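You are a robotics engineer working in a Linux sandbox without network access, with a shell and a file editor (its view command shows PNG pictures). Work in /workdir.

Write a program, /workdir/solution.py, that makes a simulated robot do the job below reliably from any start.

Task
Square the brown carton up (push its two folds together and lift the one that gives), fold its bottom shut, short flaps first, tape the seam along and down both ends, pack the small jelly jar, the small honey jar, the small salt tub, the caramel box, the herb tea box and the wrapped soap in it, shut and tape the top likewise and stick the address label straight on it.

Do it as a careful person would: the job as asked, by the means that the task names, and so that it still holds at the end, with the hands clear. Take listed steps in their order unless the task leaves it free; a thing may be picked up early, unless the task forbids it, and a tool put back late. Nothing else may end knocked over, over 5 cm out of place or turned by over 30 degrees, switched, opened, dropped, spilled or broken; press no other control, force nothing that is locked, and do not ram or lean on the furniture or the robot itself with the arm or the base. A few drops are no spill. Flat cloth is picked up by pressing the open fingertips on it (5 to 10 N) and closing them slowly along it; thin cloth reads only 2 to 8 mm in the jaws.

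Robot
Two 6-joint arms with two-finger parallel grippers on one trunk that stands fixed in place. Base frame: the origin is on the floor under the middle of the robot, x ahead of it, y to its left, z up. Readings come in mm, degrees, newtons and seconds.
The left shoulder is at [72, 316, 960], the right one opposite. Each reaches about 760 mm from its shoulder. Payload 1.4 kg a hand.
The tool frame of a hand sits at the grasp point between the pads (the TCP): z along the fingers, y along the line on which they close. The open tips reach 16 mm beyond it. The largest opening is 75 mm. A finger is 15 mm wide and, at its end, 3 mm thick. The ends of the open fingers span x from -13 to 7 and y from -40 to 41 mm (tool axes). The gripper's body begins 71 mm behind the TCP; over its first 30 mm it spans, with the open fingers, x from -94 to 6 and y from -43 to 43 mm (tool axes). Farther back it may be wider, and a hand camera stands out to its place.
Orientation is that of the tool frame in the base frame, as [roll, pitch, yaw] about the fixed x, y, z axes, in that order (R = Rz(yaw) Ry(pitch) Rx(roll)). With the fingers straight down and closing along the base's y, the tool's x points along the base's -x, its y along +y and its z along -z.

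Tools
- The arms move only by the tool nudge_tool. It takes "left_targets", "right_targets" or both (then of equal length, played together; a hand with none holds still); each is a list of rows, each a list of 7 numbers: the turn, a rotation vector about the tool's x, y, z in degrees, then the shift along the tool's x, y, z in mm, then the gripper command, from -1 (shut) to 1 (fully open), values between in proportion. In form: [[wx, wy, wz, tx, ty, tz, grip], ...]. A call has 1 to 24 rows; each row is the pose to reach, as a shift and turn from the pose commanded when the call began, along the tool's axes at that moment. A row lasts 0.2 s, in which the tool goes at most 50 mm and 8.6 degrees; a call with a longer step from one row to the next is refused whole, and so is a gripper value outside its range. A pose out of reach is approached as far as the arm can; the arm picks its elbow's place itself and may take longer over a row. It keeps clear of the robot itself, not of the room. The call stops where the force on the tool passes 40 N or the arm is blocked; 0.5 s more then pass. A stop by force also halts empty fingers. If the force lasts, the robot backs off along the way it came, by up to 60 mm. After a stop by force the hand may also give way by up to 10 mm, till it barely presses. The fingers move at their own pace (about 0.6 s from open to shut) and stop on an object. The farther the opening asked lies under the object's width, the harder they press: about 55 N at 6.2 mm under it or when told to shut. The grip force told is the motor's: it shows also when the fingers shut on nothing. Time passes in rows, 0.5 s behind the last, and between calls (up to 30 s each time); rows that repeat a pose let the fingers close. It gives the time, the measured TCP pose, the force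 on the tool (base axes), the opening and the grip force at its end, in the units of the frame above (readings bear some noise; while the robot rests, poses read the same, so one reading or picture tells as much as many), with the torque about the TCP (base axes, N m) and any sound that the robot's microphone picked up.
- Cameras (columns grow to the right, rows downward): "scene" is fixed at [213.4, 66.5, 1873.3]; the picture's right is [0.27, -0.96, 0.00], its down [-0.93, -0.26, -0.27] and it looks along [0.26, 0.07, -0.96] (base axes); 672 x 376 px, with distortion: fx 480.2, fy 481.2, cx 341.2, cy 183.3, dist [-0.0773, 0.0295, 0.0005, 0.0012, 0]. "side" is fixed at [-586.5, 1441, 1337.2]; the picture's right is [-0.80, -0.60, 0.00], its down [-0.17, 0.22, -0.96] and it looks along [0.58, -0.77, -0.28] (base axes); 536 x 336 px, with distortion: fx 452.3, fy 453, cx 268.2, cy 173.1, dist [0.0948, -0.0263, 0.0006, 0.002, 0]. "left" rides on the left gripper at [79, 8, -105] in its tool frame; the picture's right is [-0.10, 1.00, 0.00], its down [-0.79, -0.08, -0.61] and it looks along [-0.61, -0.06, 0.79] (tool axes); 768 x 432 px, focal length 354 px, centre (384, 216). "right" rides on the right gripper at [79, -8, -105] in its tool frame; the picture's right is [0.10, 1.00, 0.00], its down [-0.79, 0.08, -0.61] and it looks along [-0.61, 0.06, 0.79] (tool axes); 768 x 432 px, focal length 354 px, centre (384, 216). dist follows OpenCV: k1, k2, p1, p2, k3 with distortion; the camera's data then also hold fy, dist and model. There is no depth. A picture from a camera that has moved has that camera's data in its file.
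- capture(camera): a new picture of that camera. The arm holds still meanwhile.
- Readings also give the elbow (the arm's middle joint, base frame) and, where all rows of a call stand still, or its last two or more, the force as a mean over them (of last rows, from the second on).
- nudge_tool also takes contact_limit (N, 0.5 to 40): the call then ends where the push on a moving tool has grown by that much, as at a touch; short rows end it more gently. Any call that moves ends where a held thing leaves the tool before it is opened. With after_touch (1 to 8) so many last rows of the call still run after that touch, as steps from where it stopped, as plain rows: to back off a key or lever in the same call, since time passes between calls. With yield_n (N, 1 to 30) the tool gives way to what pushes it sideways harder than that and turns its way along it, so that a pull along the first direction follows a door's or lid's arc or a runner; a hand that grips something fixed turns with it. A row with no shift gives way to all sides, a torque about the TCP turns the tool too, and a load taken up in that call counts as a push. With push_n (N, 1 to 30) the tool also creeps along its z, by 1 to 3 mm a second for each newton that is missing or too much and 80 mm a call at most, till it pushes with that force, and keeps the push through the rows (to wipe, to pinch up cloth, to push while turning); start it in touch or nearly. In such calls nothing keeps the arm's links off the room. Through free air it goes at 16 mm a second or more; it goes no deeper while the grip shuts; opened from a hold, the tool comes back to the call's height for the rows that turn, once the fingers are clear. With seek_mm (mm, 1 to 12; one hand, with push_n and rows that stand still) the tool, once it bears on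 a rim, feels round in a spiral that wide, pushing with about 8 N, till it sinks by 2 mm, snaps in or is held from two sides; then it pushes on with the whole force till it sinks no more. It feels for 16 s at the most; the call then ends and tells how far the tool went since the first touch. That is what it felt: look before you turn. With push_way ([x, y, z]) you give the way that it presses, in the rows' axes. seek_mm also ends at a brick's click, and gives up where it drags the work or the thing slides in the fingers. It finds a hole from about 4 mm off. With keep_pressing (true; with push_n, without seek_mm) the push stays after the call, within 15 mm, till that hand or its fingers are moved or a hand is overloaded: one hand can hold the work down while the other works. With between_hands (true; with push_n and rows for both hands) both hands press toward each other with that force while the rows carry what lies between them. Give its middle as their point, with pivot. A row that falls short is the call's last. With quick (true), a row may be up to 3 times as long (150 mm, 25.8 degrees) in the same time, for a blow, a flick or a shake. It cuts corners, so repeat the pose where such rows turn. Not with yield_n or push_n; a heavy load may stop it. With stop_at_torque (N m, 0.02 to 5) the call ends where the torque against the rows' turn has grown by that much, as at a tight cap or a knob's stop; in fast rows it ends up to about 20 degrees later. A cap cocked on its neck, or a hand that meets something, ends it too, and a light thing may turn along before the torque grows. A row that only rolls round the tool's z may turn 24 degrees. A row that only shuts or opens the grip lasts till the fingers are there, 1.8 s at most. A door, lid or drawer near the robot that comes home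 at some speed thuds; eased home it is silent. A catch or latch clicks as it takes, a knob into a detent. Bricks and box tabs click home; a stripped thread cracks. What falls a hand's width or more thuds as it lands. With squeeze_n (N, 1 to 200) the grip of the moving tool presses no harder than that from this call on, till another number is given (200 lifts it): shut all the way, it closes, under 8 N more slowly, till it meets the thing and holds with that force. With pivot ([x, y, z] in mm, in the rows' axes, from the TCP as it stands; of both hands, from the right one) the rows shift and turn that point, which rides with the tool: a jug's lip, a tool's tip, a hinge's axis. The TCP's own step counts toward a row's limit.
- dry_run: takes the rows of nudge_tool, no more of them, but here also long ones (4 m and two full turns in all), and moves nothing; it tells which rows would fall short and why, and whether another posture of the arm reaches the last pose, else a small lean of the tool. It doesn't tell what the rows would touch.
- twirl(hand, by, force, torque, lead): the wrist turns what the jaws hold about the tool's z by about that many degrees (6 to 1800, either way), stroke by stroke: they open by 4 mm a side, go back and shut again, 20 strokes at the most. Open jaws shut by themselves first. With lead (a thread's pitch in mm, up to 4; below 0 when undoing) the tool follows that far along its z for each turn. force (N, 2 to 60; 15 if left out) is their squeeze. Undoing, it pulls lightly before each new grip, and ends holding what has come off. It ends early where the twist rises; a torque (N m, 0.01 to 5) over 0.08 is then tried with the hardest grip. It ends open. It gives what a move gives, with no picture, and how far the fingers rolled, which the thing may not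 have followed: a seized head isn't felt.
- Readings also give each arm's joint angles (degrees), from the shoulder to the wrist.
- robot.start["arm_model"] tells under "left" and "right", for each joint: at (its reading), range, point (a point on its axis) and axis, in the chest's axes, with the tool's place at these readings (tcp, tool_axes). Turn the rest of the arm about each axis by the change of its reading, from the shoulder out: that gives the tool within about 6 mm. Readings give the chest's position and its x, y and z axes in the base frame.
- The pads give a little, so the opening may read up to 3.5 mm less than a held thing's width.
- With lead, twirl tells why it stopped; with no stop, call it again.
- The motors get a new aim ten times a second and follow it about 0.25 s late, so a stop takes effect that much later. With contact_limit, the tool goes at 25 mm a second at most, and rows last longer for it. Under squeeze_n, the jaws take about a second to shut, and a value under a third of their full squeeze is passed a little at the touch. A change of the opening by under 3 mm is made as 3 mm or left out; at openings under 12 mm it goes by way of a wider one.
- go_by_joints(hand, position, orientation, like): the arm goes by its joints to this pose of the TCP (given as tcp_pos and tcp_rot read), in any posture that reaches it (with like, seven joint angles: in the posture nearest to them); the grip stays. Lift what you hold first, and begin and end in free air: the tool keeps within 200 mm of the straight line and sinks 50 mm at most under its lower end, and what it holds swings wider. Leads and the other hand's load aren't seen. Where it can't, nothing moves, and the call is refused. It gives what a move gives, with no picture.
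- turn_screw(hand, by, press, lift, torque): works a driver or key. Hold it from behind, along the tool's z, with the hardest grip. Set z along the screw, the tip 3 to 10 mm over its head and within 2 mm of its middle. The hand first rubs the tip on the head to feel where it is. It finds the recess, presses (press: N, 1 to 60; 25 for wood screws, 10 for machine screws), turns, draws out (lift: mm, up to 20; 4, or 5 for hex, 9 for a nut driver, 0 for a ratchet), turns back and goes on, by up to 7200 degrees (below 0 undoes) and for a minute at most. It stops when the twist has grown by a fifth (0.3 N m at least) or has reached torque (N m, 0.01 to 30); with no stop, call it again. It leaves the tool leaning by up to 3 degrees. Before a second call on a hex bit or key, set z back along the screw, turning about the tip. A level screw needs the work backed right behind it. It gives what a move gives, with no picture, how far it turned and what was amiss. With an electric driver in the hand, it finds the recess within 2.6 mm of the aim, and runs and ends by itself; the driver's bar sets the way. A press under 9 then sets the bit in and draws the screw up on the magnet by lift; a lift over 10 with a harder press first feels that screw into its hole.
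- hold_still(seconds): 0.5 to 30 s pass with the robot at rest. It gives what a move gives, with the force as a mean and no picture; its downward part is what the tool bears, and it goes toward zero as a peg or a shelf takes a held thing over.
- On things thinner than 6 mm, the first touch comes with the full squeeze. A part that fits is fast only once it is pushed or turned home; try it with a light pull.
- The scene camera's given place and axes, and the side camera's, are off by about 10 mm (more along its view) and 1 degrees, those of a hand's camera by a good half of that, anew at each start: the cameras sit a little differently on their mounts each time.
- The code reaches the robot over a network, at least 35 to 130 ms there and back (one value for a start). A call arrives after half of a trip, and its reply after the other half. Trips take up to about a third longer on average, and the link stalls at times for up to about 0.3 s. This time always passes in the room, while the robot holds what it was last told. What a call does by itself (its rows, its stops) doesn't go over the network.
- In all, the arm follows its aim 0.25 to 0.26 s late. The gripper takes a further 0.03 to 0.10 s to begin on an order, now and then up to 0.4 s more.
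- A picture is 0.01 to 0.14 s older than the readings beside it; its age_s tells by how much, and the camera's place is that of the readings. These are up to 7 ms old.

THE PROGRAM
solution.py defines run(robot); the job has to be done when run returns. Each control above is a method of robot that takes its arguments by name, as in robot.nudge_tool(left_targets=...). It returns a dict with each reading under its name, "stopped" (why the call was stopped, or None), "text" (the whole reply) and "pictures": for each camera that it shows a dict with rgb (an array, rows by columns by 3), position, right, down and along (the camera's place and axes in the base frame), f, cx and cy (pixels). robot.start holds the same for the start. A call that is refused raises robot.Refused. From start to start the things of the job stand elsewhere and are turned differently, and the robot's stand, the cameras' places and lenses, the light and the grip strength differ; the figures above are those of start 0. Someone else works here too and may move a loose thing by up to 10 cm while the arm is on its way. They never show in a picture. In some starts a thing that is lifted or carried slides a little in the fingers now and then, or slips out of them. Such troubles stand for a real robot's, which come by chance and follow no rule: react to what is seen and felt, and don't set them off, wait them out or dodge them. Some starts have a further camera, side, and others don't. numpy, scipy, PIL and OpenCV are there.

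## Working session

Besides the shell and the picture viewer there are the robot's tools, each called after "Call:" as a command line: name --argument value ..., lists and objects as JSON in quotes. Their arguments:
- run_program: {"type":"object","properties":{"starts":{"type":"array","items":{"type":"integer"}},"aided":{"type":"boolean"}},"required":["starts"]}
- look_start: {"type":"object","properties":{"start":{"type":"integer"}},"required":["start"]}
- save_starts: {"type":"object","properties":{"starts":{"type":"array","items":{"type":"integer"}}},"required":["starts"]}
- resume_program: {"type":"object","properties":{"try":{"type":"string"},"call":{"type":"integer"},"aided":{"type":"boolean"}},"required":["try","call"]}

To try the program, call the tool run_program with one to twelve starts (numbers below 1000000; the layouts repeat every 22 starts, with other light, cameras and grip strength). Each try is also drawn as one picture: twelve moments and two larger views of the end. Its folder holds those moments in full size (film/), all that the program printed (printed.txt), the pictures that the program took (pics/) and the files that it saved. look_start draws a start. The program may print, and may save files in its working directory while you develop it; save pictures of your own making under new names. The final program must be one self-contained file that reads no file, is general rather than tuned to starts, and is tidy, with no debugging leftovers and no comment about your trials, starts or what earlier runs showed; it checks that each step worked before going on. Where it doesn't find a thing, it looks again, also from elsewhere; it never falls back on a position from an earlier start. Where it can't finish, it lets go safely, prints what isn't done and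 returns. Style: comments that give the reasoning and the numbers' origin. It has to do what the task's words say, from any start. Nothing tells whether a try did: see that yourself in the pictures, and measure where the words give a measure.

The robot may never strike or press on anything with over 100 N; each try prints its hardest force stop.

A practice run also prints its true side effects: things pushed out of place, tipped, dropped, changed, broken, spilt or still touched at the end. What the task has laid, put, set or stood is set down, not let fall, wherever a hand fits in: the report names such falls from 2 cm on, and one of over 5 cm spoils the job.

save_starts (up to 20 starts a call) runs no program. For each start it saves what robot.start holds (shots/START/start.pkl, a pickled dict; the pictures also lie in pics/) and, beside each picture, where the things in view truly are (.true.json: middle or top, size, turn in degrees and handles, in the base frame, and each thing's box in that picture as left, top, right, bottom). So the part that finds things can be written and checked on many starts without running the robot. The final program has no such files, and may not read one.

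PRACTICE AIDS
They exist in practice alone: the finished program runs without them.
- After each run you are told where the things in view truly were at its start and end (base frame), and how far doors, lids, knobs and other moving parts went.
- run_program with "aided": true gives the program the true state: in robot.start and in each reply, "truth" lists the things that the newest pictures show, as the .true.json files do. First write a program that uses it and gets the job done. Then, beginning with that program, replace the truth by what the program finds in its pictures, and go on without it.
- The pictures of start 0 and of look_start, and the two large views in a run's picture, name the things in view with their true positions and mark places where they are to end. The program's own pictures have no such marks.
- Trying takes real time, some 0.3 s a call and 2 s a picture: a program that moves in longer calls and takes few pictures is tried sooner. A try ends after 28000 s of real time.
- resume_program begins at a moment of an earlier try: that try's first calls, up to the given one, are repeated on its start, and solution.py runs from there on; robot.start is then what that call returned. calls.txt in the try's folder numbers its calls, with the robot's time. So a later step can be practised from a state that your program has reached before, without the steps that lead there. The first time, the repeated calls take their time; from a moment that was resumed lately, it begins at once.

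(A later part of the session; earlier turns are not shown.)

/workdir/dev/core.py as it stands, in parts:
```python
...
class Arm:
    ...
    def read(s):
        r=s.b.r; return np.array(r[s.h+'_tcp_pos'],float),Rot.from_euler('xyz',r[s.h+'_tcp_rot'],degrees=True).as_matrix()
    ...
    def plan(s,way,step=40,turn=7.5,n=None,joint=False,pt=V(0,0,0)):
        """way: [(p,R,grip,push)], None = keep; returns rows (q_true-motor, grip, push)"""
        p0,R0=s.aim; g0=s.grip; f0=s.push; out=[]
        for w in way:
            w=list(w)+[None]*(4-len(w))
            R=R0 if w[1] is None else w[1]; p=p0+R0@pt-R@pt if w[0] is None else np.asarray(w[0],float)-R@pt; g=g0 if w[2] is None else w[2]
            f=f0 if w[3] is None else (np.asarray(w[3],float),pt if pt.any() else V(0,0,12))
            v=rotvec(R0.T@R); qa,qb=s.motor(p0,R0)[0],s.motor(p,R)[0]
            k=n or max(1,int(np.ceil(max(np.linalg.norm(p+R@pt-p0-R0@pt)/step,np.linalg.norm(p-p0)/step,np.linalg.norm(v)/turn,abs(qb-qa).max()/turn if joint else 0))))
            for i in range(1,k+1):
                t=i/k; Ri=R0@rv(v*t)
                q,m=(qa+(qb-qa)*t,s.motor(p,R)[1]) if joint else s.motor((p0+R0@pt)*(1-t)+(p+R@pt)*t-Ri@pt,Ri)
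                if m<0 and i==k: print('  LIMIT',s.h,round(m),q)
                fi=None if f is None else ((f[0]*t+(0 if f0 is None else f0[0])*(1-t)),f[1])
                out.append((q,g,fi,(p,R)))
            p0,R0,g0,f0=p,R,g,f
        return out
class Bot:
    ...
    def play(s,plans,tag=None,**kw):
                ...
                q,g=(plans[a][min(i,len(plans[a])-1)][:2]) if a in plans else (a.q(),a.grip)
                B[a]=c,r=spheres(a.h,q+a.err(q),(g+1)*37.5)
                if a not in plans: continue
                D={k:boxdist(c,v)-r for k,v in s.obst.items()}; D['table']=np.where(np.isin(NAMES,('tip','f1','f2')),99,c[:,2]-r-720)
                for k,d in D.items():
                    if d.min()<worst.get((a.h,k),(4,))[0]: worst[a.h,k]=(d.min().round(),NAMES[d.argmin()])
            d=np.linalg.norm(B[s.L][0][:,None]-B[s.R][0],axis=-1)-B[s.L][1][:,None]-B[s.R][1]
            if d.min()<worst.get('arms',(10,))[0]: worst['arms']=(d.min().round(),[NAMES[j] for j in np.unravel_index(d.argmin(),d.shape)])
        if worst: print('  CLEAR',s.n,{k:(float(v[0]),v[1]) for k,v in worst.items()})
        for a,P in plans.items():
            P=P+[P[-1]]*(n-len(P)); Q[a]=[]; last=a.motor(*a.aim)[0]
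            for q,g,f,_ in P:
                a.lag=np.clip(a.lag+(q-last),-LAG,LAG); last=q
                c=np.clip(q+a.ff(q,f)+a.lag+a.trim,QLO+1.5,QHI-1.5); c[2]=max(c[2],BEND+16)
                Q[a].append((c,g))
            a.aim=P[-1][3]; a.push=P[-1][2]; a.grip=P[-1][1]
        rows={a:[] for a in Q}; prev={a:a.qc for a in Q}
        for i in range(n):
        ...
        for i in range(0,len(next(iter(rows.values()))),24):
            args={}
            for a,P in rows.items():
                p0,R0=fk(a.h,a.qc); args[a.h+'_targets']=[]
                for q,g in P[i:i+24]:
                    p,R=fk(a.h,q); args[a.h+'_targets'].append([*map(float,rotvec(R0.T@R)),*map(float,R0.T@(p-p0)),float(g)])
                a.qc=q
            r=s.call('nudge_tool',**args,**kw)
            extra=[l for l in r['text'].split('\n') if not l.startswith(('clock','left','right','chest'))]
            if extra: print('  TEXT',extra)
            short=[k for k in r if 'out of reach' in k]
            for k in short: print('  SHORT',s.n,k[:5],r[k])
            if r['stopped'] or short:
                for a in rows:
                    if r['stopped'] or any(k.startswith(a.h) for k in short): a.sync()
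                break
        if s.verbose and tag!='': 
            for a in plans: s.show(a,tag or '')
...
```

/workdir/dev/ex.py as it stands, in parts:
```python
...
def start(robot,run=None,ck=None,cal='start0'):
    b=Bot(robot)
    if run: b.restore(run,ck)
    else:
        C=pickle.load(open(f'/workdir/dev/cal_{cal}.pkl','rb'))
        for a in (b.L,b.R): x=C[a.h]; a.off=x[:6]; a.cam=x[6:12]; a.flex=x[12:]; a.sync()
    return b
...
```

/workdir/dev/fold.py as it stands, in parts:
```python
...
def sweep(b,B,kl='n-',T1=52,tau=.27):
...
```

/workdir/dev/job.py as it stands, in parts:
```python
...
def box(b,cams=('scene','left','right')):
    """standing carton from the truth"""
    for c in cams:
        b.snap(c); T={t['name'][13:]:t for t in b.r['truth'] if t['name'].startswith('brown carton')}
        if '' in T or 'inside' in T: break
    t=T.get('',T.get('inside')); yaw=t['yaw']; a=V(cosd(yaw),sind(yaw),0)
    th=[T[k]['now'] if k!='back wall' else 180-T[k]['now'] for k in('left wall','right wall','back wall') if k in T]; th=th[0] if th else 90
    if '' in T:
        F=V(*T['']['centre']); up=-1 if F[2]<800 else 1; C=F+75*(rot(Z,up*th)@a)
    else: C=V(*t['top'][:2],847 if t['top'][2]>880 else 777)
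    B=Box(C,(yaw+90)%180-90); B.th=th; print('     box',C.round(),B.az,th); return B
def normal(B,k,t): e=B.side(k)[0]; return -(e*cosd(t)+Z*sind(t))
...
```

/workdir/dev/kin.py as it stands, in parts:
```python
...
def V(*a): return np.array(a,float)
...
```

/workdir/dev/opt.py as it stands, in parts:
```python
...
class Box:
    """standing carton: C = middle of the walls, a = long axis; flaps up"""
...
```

```bash
cd /workdir; sed -i 's/B=Box(C,(yaw+90)%180-90)/B=Box(C,(yaw+45)%180-45)/' dev/job.py
python3 - <<'E'
s=open('/workdir/dev/core.py').read()
s=s.replace("if m<0 and i==k: print('  LIMIT',s.h,round(m),q)","if m<0 and i==k: print('  LIMIT',s.h,round(m),q); assert m>-8")
s=s.replace("for k,v in worst.items()})\n","for k,v in worst.items()}); assert min(v[0] for v in worst.values())>-20\n")
s=s.replace("""            extra=[l for l in r['text'].split('\\n') if not l.startswith(('clock','left','right','chest'))]""","""            extra=[l for l in r['text'].split('\\n') if not l.startswith(('clock','left','right','chest','stops so'))]""")
open('/workdir/dev/core.py','w').write(s)
E
cat > solution.py <<'E'
import sys; sys.path.insert(0,'/workdir/dev')
from fold import *
def run(robot):
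    b=start(robot,'037_start17','y90'); L,R=b.L,b.R
    B=Box(V(472,0,846),92)
    sweep(b,B)
E
```

```text
(no output)
```

Call:
resume_program --try "runs/037_start17" --call 82 --aided true

```text
start 17: the program ran to its end; ended at 148 s after 10 calls; force stops 0; side effects: parcel left bottom is still touched; parcel back bottom is still touched; picture: runs/038_start17/film.png
truly, at the start (base frame, mm): brown carton middle [485.0, 75.0, 722.0], turned -90.0 degrees; small jelly jar middle [433.0, 266.0, 751.0], turned -35.0 degrees; brown carton inside top [440.0, 75.0, 798.0], turned -90.0 degrees; small honey jar middle [507.0, 452.0, 751.0], turned -70.0 degrees; small salt tub middle [341.0, 399.0, 750.0], turned 109.0 degrees; caramel box middle [333.0, -496.0, 750.0], turned 93.0 degrees; herb tea box middle [327.0, -334.0, 752.0], turned -88.0 degrees; wrapped soap middle [347.0, -421.0, 737.0], turned 63.0 degrees; address label middle [555.0, 335.0, 795.0], turned -90.0 degrees; brown carton back bottom flap middle [396.0, -75.0, 731.0], turned to 0.0 degrees (shut 90.0, open 0.0); brown carton left bottom flap middle [400.0, 110.0, 728.0], turned to 0.0 degrees (shut 90.0, open 0.0); brown carton front bottom flap middle [396.0, 75.0, 722.0], turned to 0.0 degrees (shut 90.0, open 0.0); brown carton back wall middle [485.0, -75.0, 731.0], turned to 178.0 degrees (shut 90.0, open 0.0); brown carton left wall middle [485.0, 110.0, 728.0], turned to 2.0 degrees (shut 90.0, open 0.0); label feeder middle [581.0, 335.0, 757.0], turned -90.0 degrees; brown carton back top flap middle [574.0, -75.0, 731.0], turned to 0.0 degrees (shut 90.0, open 0.0)
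truly, at the end (base frame, mm): brown carton middle [473.0, -48.0, 814.0], turned -90.0 degrees; small jelly jar middle [335.0, 551.0, 751.0], turned -34.0 degrees; brown carton inside top [505.0, -48.0, 896.0], turned -90.0 degrees; small honey jar middle [507.0, 452.0, 751.0], turned -70.0 degrees; small salt tub middle [341.0, 399.0, 750.0], turned 109.0 degrees; caramel box middle [333.0, -496.0, 750.0], turned 93.0 degrees; herb tea box middle [327.0, -334.0, 752.0], turned -88.0 degrees; wrapped soap middle [347.0, -421.0, 737.0], turned 63.0 degrees; address label middle [555.0, 335.0, 795.0], turned -90.0 degrees; brown carton back bottom flap middle [536.0, -53.0, 977.0], turned to 3.2 degrees (shut 90.0, open 0.0); brown carton left bottom flap middle [481.0, 50.0, 926.0], turned to 17.2 degrees (shut 90.0, open 0.0); brown carton left wall middle [533.0, 61.0, 861.0], turned to 88.1 degrees (shut 90.0, open 0.0); brown carton back wall middle [593.0, -53.0, 909.0], turned to 91.9 degrees (shut 90.0, open 0.0); brown carton right bottom flap middle [498.0, -126.0, 907.0], turned to 74.2 degrees (shut 90.0, open 0.0); brown carton right wall middle [533.0, -163.0, 861.0], turned to 88.1 degrees (shut 90.0, open 0.0); brown carton front bottom flap middle [418.0, -48.0, 883.0], turned to 0.4 degrees (shut 90.0, open 0.0)
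truly, parts that move: brown carton back bottom flap turns from 90 (shut) to 0 (open) degrees: 0 at the start, -4.3 to 3.2 on the way, 3.2 at the end; brown carton left bottom flap turns from 90 (shut) to 0 (open) degrees: 0 at the start, 0 to 17.2 on the way, 17.2 at the end; brown carton front bottom flap turns from 90 (shut) to 0 (open) degrees: 0 at the start, 0 to 1 on the way, 0.4 at the end; brown carton back wall turns from 90 (shut) to 0 (open) degrees: 178 at the start, 90 to 178 on the way, 91.9 at the end; brown carton left wall turns from 90 (shut) to 0 (open) degrees: 2 at the start, 2 to 88.1 on the way, 88.1 at the end; brown carton back top flap turns from 90 (shut) to 0 (open) degrees: 0 at the start, 0 to 0 on the way, 0 at the end; brown carton right bottom flap turns from 90 (shut) to 0 (open) degrees: -1.2 at the start, -5.3 to 95.2 on the way, 74.2 at the end; brown carton right wall turns from 90 (shut) to 0 (open) degrees: 89.5 at the start, 81.6 to 90 on the way, 88.1 at the end
  pair arms 37 [(4, 32, '5/2/m6'), (5, 12, '5/2/cam')]
  sweep (20, 40, 1) (20, 20, 1)
   at [-21.4  49.5  27.7] [-23.   53.7  27.2]
   at [18.8 40.1 21.5] [27.5 43.9 29.4]
      c [395, 0, 846] yaw -88.0 tilt 90; cin [472, 3, 891] yaw -88.0 tilt None; bb=-4 fb=0 lb=14 rb=41 bw=98 lw=82 rw=82
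   at [31.3  2.2 17. ] [41.1 -8.3 25.2]
      c [400, -38, 846] yaw -87.0 tilt 90; cin [476, -34, 891] yaw -87.0 tilt None; bb=-2 fb=0 lb=14 rb=95 bw=92 lw=88 rw=88
CKPT swept call 90
  TEXT ['stopped in row 8 (right hand): the arm was blocked; the commanded pose is now the measured one']
#91 l p[551 75 954] err[0 0 0] 0deg felt[0 0 0] gap 0.0
#91 r p[543 -67 974] err[0 0 0] 0deg felt[0 0 0] gap 22.4
      c [457, -49, 820] yaw -90.0 tilt 57; cin [497, -49, 900] yaw -90.0 tilt None; bb=3 fb=0 lb=17 rb=74 bw=92 lw=88 rw=88
CKPT twisted call 92
```

```bash
cd /workdir; ls dev; ls runs | tail -5; cat solution.py
```

```text
__pycache__
cal1.py
cal2.py
cal_start0.pkl
cal_start17.pkl
cam.py
core.py
ex.py
fold.py
id1.py
id2.py
id3.py
job.py
kin.py
lay.py
lib.py
opt.py
pnp1.py
s1.py
s2.py
sil.py
vw.py
034_start17
035_start17
036_start17
037_start17
038_start17
import sys; sys.path.insert(0,'/workdir/dev')
from fold import *
def run(robot):
    b=start(robot,'037_start17','y90'); L,R=b.L,b.R
    B=Box(V(472,0,846),92)
    sweep(b,B)
```

```bash
cd /workdir/dev; cat kin.py core.py
```

```text
import numpy as np
from scipy.spatial.transform import Rotation as Rot
np.set_printoptions(precision=1,suppress=True,linewidth=160)
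SIDE={'left':-1.0,'right':1.0}
BASE={'left':np.array([60.,300.,960.]),'right':np.array([60.,-300.,960.])}
L0,L1,L2,L3,BEND=20.0,264.0,252.2,74.0,13.77
TOOL=np.array([44.0,0,166.3])
QLO=np.array([-148,-88,2,-88,2,-118.]); QHI=np.array([173,118,175,88,178,118.])
X,Y,Z=np.eye(3)
def V(*a): return np.array(a,float)
def unit(v):
    v=np.asarray(v,float); return v/np.linalg.norm(v)
def rot(axis,deg): return Rot.from_rotvec(unit(axis)*np.radians(deg)).as_matrix()
def cosd(a): return np.cos(np.radians(a))
def sind(a): return np.sin(np.radians(a))
def wrap(a): return (a+180)%360-180
def fk(h,q,links=False):
    s=SIDE[h]; az=s*q[0]
    u=V(cosd(az),sind(az),0); n=V(-sind(az),cosd(az),0)
    d=lambda e: cosd(e)*u+sind(e)*Z
    S=BASE[h]+L0*u; E=S+L1*d(90-q[1]); P=E+L2*d(90-q[1]-q[2]+BEND)
    dd=d(90-q[1]-q[2]-q[3]); W=P+L3*dd
    R=np.c_[np.cross(n,dd),n,dd]@rot(X,s*(q[4]-90))@rot(Z,s*q[5])
    if links: return S,E,P,W,W+R@TOOL,R
    return W+R@TOOL,R
def ik(h,p,R):
    """returns q, margin (deg; <0 infeasible)"""
    s=SIDE[h]; W=p-R@TOOL; w=W-BASE[h]
    az=np.degrees(np.arctan2(w[1],w[0]))
    u=V(cosd(az),sind(az),0); n=V(-sind(az),cosd(az),0)
    z=R[:,2]; e=np.degrees(np.arctan2(z[2],z@u))
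    if e>90: e-=360
    dd=cosd(e)*u+sind(e)*Z
    M=np.c_[np.cross(n,dd),n,dd].T@R
    a5=np.degrees(np.arctan2(-M[1,2],M[2,2])); a6=np.degrees(np.arctan2(-M[0,1],M[0,0]))
    r=w@u-L0-L3*cosd(e); hh=w[2]-L3*sind(e); D=np.hypot(r,hh)
    c=(D*D-L1*L1-L2*L2)/(2*L1*L2)
    over=max(0,D-L1-L2)
    b=np.degrees(np.arccos(np.clip(c,-1,1)))
    e1=np.degrees(np.arctan2(hh,r)+np.arctan2(L2*sind(b),L1+L2*cosd(b)))
    q2=90-e1; q3=b+BEND; q4=wrap(90-q2-q3-e)
    q=V(s*az,q2,q3,q4,90+s*a5,s*a6)
    m=min((q-QLO).min(),(QHI-q).min(),b-12-over)
    return q,m
def frame(z,x=None,y=None):
    z=unit(z)
    if x is not None:
        x=np.asarray(x,float); x=unit(x-z*(x@z)); return np.c_[x,np.cross(z,x),z]
    y=np.asarray(y,float); y=unit(y-z*(y@z)); return np.c_[np.cross(y,z),y,z]
import numpy as np, pickle, os
from kin import *
KP=V(80,80,80,10,10,10)
LAG=V(.25,.6,.55,.42,.42,.42)
def rv(x): return Rot.from_rotvec(np.radians(x)).as_matrix()
def rotvec(R): return np.degrees(Rot.from_matrix(R).as_rotvec())
def axes(h,q):
    s=SIDE[h]; S,E,P,W,T,R=fk(h,q,True); n=V(-sind(s*q[0]),cosd(s*q[0]),0)
    return np.array([s*Z,n,n,n,s*(R@rot(Z,-s*q[5]))[:,0],s*R[:,2]]),np.array([BASE[h],S,E,P,W,W]),T,R
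def jac(h,q,pt):
    A,P,T,R=axes(h,q); return np.cross(A,(T+R@pt-P)/1000)     # 6x3: torque per N
def weight(h,q):
    A,P,T,R=axes(h,q); t=np.zeros(6)
    for m,c,n in ((1.2,(P[1]+P[2])/2,2),(1.0,(P[2]+P[3])/2,3),(.5,(P[3]+P[4])/2,4),(.8,P[4]+R@V(10,0,60),6)):
        t[:n]+=np.cross(A[:n],(c-P[:n])/1000)@V(0,0,-9.81*m)
    return t
def spheres(h,q,gap):
    S,E,P,W,T,R=fk(h,q,True); g=gap/2; o=[]
    for k in (1,-1):
        o+=[(-3,k*(g+2),10,5),(-5,k*(g+4),-3,8),(-8,k*(g+7),-20,12),(-25,k*(g+8),-35,13),(-8,k*(g+12),-47,15),(-42,k*(g+12),-54,15),(-76,k*(g+12),-56,15),(-14,k*25,-72,20),(-74,k*25,-72,20)]
    o+=[(-44,0,-100,32),(-44,0,-135,32),(-44,0,-166,34),(82,-8*SIDE[h],-108,20),(10,0,-135,8),(45,0,-128,8)]
    o=np.array(o,float); x5=(R@rot(Z,-SIDE[h]*q[5]))[:,0]
    c=[W-70*x5,(W+P)/2-30*x5]+[P+(E-P)*t for t in (0,.2,.4,.6,.8,1)]+[E+(S-E)*t for t in (.2,.4,.6)]
    return np.r_[T+o[:,:3]@R.T,c],np.r_[o[:,3],40,38,38,36,36,36,42,52,42,36,36]
NAMES='tip f1 f2 f3 root root root plate plate'.split()*2+'m6 m6 m6 cam rod rod m5 m5 P fore fore fore fore elbow up up up'.split()
def boxdist(c,box):
    d=abs((c-box[0])@box[2])-box[1]; return np.linalg.norm(np.maximum(d,0),axis=-1)+np.minimum(d.max(-1),0)
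class Arm:
    def __init__(s,b,h):
        s.b=b; s.h=h; s.off=np.zeros(6); s.flex=np.zeros(6); s.load=None; s.trim=np.zeros(6); s.lag=np.zeros(6)
        s.cam=np.zeros(6); s.grip=1.0; s.sync()
    def read(s):
        r=s.b.r; return np.array(r[s.h+'_tcp_pos'],float),Rot.from_euler('xyz',r[s.h+'_tcp_rot'],degrees=True).as_matrix()
    def q(s): return ik(s.h,*s.read())[0]
    def sync(s):
        s.qc=s.q(); s.aim=s.pose(); s.push=None; s.trim=np.zeros(6); s.lag=np.zeros(6); s.qc=s.qc+s.ff(s.qc,None)
    def err(s,q): return s.off+s.flex*weight(s.h,q)
    def pose(s):
        q=s.q(); return fk(s.h,q+s.err(q))
    @property
    def p(s): return s.pose()[0]
    @property
    def R(s): return s.pose()[1]
    @property
    def gap(s): return s.b.r[s.h+'_finger_gap']
    def ff(s,q,push):
        t=np.zeros(6)
        if s.load: t+=jac(s.h,q,s.load[1])@V(0,0,s.load[0])
        if push is not None: t+=jac(s.h,q,push[1])@push[0]
        return np.degrees(t/KP)
    def felt(s,pt=V(0,0,12)):
        """force the hand exerts at tool point pt, from the joints' deflection"""
        q=s.q(); t=np.radians(s.qc-q-s.ff(q,None))*KP; w=1/(np.radians(LAG)*KP)
        return np.linalg.lstsq(jac(s.h,q,pt)*w[:,None],t*w,rcond=None)[0]
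    def motor(s,p,R):
        q,m=ik(s.h,p,R); return q-s.err(q-s.off),m
    def plan(s,way,step=40,turn=7.5,n=None,joint=False,pt=V(0,0,0)):
        """way: [(p,R,grip,push)], None = keep; returns rows (q_true-motor, grip, push)"""
        p0,R0=s.aim; g0=s.grip; f0=s.push; out=[]
        for w in way:
            w=list(w)+[None]*(4-len(w))
            R=R0 if w[1] is None else w[1]; p=p0+R0@pt-R@pt if w[0] is None else np.asarray(w[0],float)-R@pt; g=g0 if w[2] is None else w[2]
            f=f0 if w[3] is None else (np.asarray(w[3],float),pt if pt.any() else V(0,0,12))
            v=rotvec(R0.T@R); qa,qb=s.motor(p0,R0)[0],s.motor(p,R)[0]
            k=n or max(1,int(np.ceil(max(np.linalg.norm(p+R@pt-p0-R0@pt)/step,np.linalg.norm(p-p0)/step,np.linalg.norm(v)/turn,abs(qb-qa).max()/turn if joint else 0))))
            for i in range(1,k+1):
                t=i/k; Ri=R0@rv(v*t)
                q,m=(qa+(qb-qa)*t,s.motor(p,R)[1]) if joint else s.motor((p0+R0@pt)*(1-t)+(p+R@pt)*t-Ri@pt,Ri)
                if m<0 and i==k: print('  LIMIT',s.h,round(m),q); assert m>-8
                fi=None if f is None else ((f[0]*t+(0 if f0 is None else f0[0])*(1-t)),f[1])
                out.append((q,g,fi,(p,R)))
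            p0,R0,g0,f0=p,R,g,f
        return out
class Bot:
    def __init__(s,robot):
        s.robot=robot; s.r=robot.start; s.n=0; s.verbose=True
        s.L=Arm(s,'left'); s.R=Arm(s,'right'); s.mem={}; s.obst={'mount':(V(42,0,872),V(140,430,38),np.eye(3))}
    def call(s,name,**kw):
        r=getattr(s.robot,name)(**kw); s.n+=1
        if 'left_tcp_pos' in r: s.r=r
        return r
    def snap(s,c): return s.call('capture',camera=c)['pictures'][c]
    def play(s,plans,tag=None,**kw):
        n=max(map(len,plans.values())); Q={}; worst={}
        for i in range(n):
            B={}
            for a in (s.L,s.R):
                q,g=(plans[a][min(i,len(plans[a])-1)][:2]) if a in plans else (a.q(),a.grip)
                B[a]=c,r=spheres(a.h,q+a.err(q),(g+1)*37.5)
                if a not in plans: continue
                D={k:boxdist(c,v)-r for k,v in s.obst.items()}; D['table']=np.where(np.isin(NAMES,('tip','f1','f2')),99,c[:,2]-r-720)
                for k,d in D.items():
                    if d.min()<worst.get((a.h,k),(4,))[0]: worst[a.h,k]=(d.min().round(),NAMES[d.argmin()])
            d=np.linalg.norm(B[s.L][0][:,None]-B[s.R][0],axis=-1)-B[s.L][1][:,None]-B[s.R][1]
            if d.min()<worst.get('arms',(10,))[0]: worst['arms']=(d.min().round(),[NAMES[j] for j in np.unravel_index(d.argmin(),d.shape)])
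        if worst: print('  CLEAR',s.n,{k:(float(v[0]),v[1]) for k,v in worst.items()}); assert min(v[0] for v in worst.values())>-20
        for a,P in plans.items():
            P=P+[P[-1]]*(n-len(P)); Q[a]=[]; last=a.motor(*a.aim)[0]
            for q,g,f,_ in P:
                a.lag=np.clip(a.lag+(q-last),-LAG,LAG); last=q
                c=np.clip(q+a.ff(q,f)+a.lag+a.trim,QLO+1.5,QHI-1.5); c[2]=max(c[2],BEND+16)
                Q[a].append((c,g))
            a.aim=P[-1][3]; a.push=P[-1][2]; a.grip=P[-1][1]
        rows={a:[] for a in Q}; prev={a:a.qc for a in Q}
        for i in range(n):
            k=1
            for a in Q:
                (p0,R0),(p1,R1)=fk(a.h,prev[a]),fk(a.h,Q[a][i][0])
                k=max(k,int(np.ceil(max(np.linalg.norm(p1-p0)/46,np.linalg.norm(rotvec(R0.T@R1))/8))))
            for a in Q:
                rows[a]+=[(prev[a]+(Q[a][i][0]-prev[a])*j/k,Q[a][i][1]) for j in range(1,k+1)]; prev[a]=Q[a][i][0]
        for i in range(0,len(next(iter(rows.values()))),24):
            args={}
            for a,P in rows.items():
                p0,R0=fk(a.h,a.qc); args[a.h+'_targets']=[]
                for q,g in P[i:i+24]:
                    p,R=fk(a.h,q); args[a.h+'_targets'].append([*map(float,rotvec(R0.T@R)),*map(float,R0.T@(p-p0)),float(g)])
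                a.qc=q
            r=s.call('nudge_tool',**args,**kw)
            extra=[l for l in r['text'].split('\n') if not l.startswith(('clock','left','right','chest','stops so'))]
            if extra: print('  TEXT',extra)
            short=[k for k in r if 'out of reach' in k]
            for k in short: print('  SHORT',s.n,k[:5],r[k])
            if r['stopped'] or short:
                for a in rows:
                    if r['stopped'] or any(k.startswith(a.h) for k in short): a.sync()
                break
        if s.verbose and tag!='': 
            for a in plans: s.show(a,tag or '')
        return r
    def show(s,a,tag=''):
        p,R=a.pose()
        print(f"#{s.n} {tag} {a.h[0]} p{p.round()} err{(p-a.aim[0]).round()} {np.linalg.norm(rotvec(R@a.aim[1].T)):.0f}deg felt{a.felt(a.push[1] if a.push is not None else V(0,0,12))} gap {a.gap}".replace('. ',' ').replace('.]',']').replace('  ',' '))
    def move(s,a,p=None,R=None,g=None,f=None,tag=None,step=40,turn=7.5,joint=False,pt=V(0,0,0),n=None,**kw):
        return s.play({a:a.plan([(p,R,g,f)],step,turn,n,joint,pt)},tag,**kw)
    def move2(s,L,R,tag=None,step=40,turn=7.5,joint=False,pt=V(0,0,0),**kw):
        n=max(len(s.L.plan([L],step,turn,None,joint,pt)),len(s.R.plan([R],step,turn,None,joint,pt)))
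        return s.play({s.L:s.L.plan([L],n=n,joint=joint,pt=pt),s.R:s.R.plan([R],n=n,joint=joint,pt=pt)},tag,**kw)
    def save(s,name):
        pickle.dump((s.n,[{k:v for k,v in a.__dict__.items() if k!='b'} for a in (s.L,s.R)],(s.mem,s.obst)),open(name+'.ck','wb')); print('CKPT',name,'call',s.n)
    def restore(s,run,name):
        s.n,A,(s.mem,s.obst)=pickle.load(open(f'/workdir/runs/{run}/{name}.ck','rb'))
        s.L.__dict__.update(A[0]); s.R.__dict__.update(A[1])
CAM={'left':(V(79,8,-105),unit([-0.61,-0.06,0.79])),'right':(V(79,-8,-105),unit([-0.61,0.06,0.79]))}
from lib import look_pose,look_near,toolR,gunR,ROLLER
def tr(b,*keys):
    o=''
    for t in b.r.get('truth',[]):
        if any(k in t['name'] for k in keys):
            n=t['name'].replace('brown carton','c').replace(' flap','').replace('bottom','B').replace('top','T')
            o+=f" {n} {t['now'] if 'now' in t else [int(v) for v in t.get('centre',t.get('top'))]+[t.get('yaw'),t.get('tilt')]};"
    print('    ',o)
```

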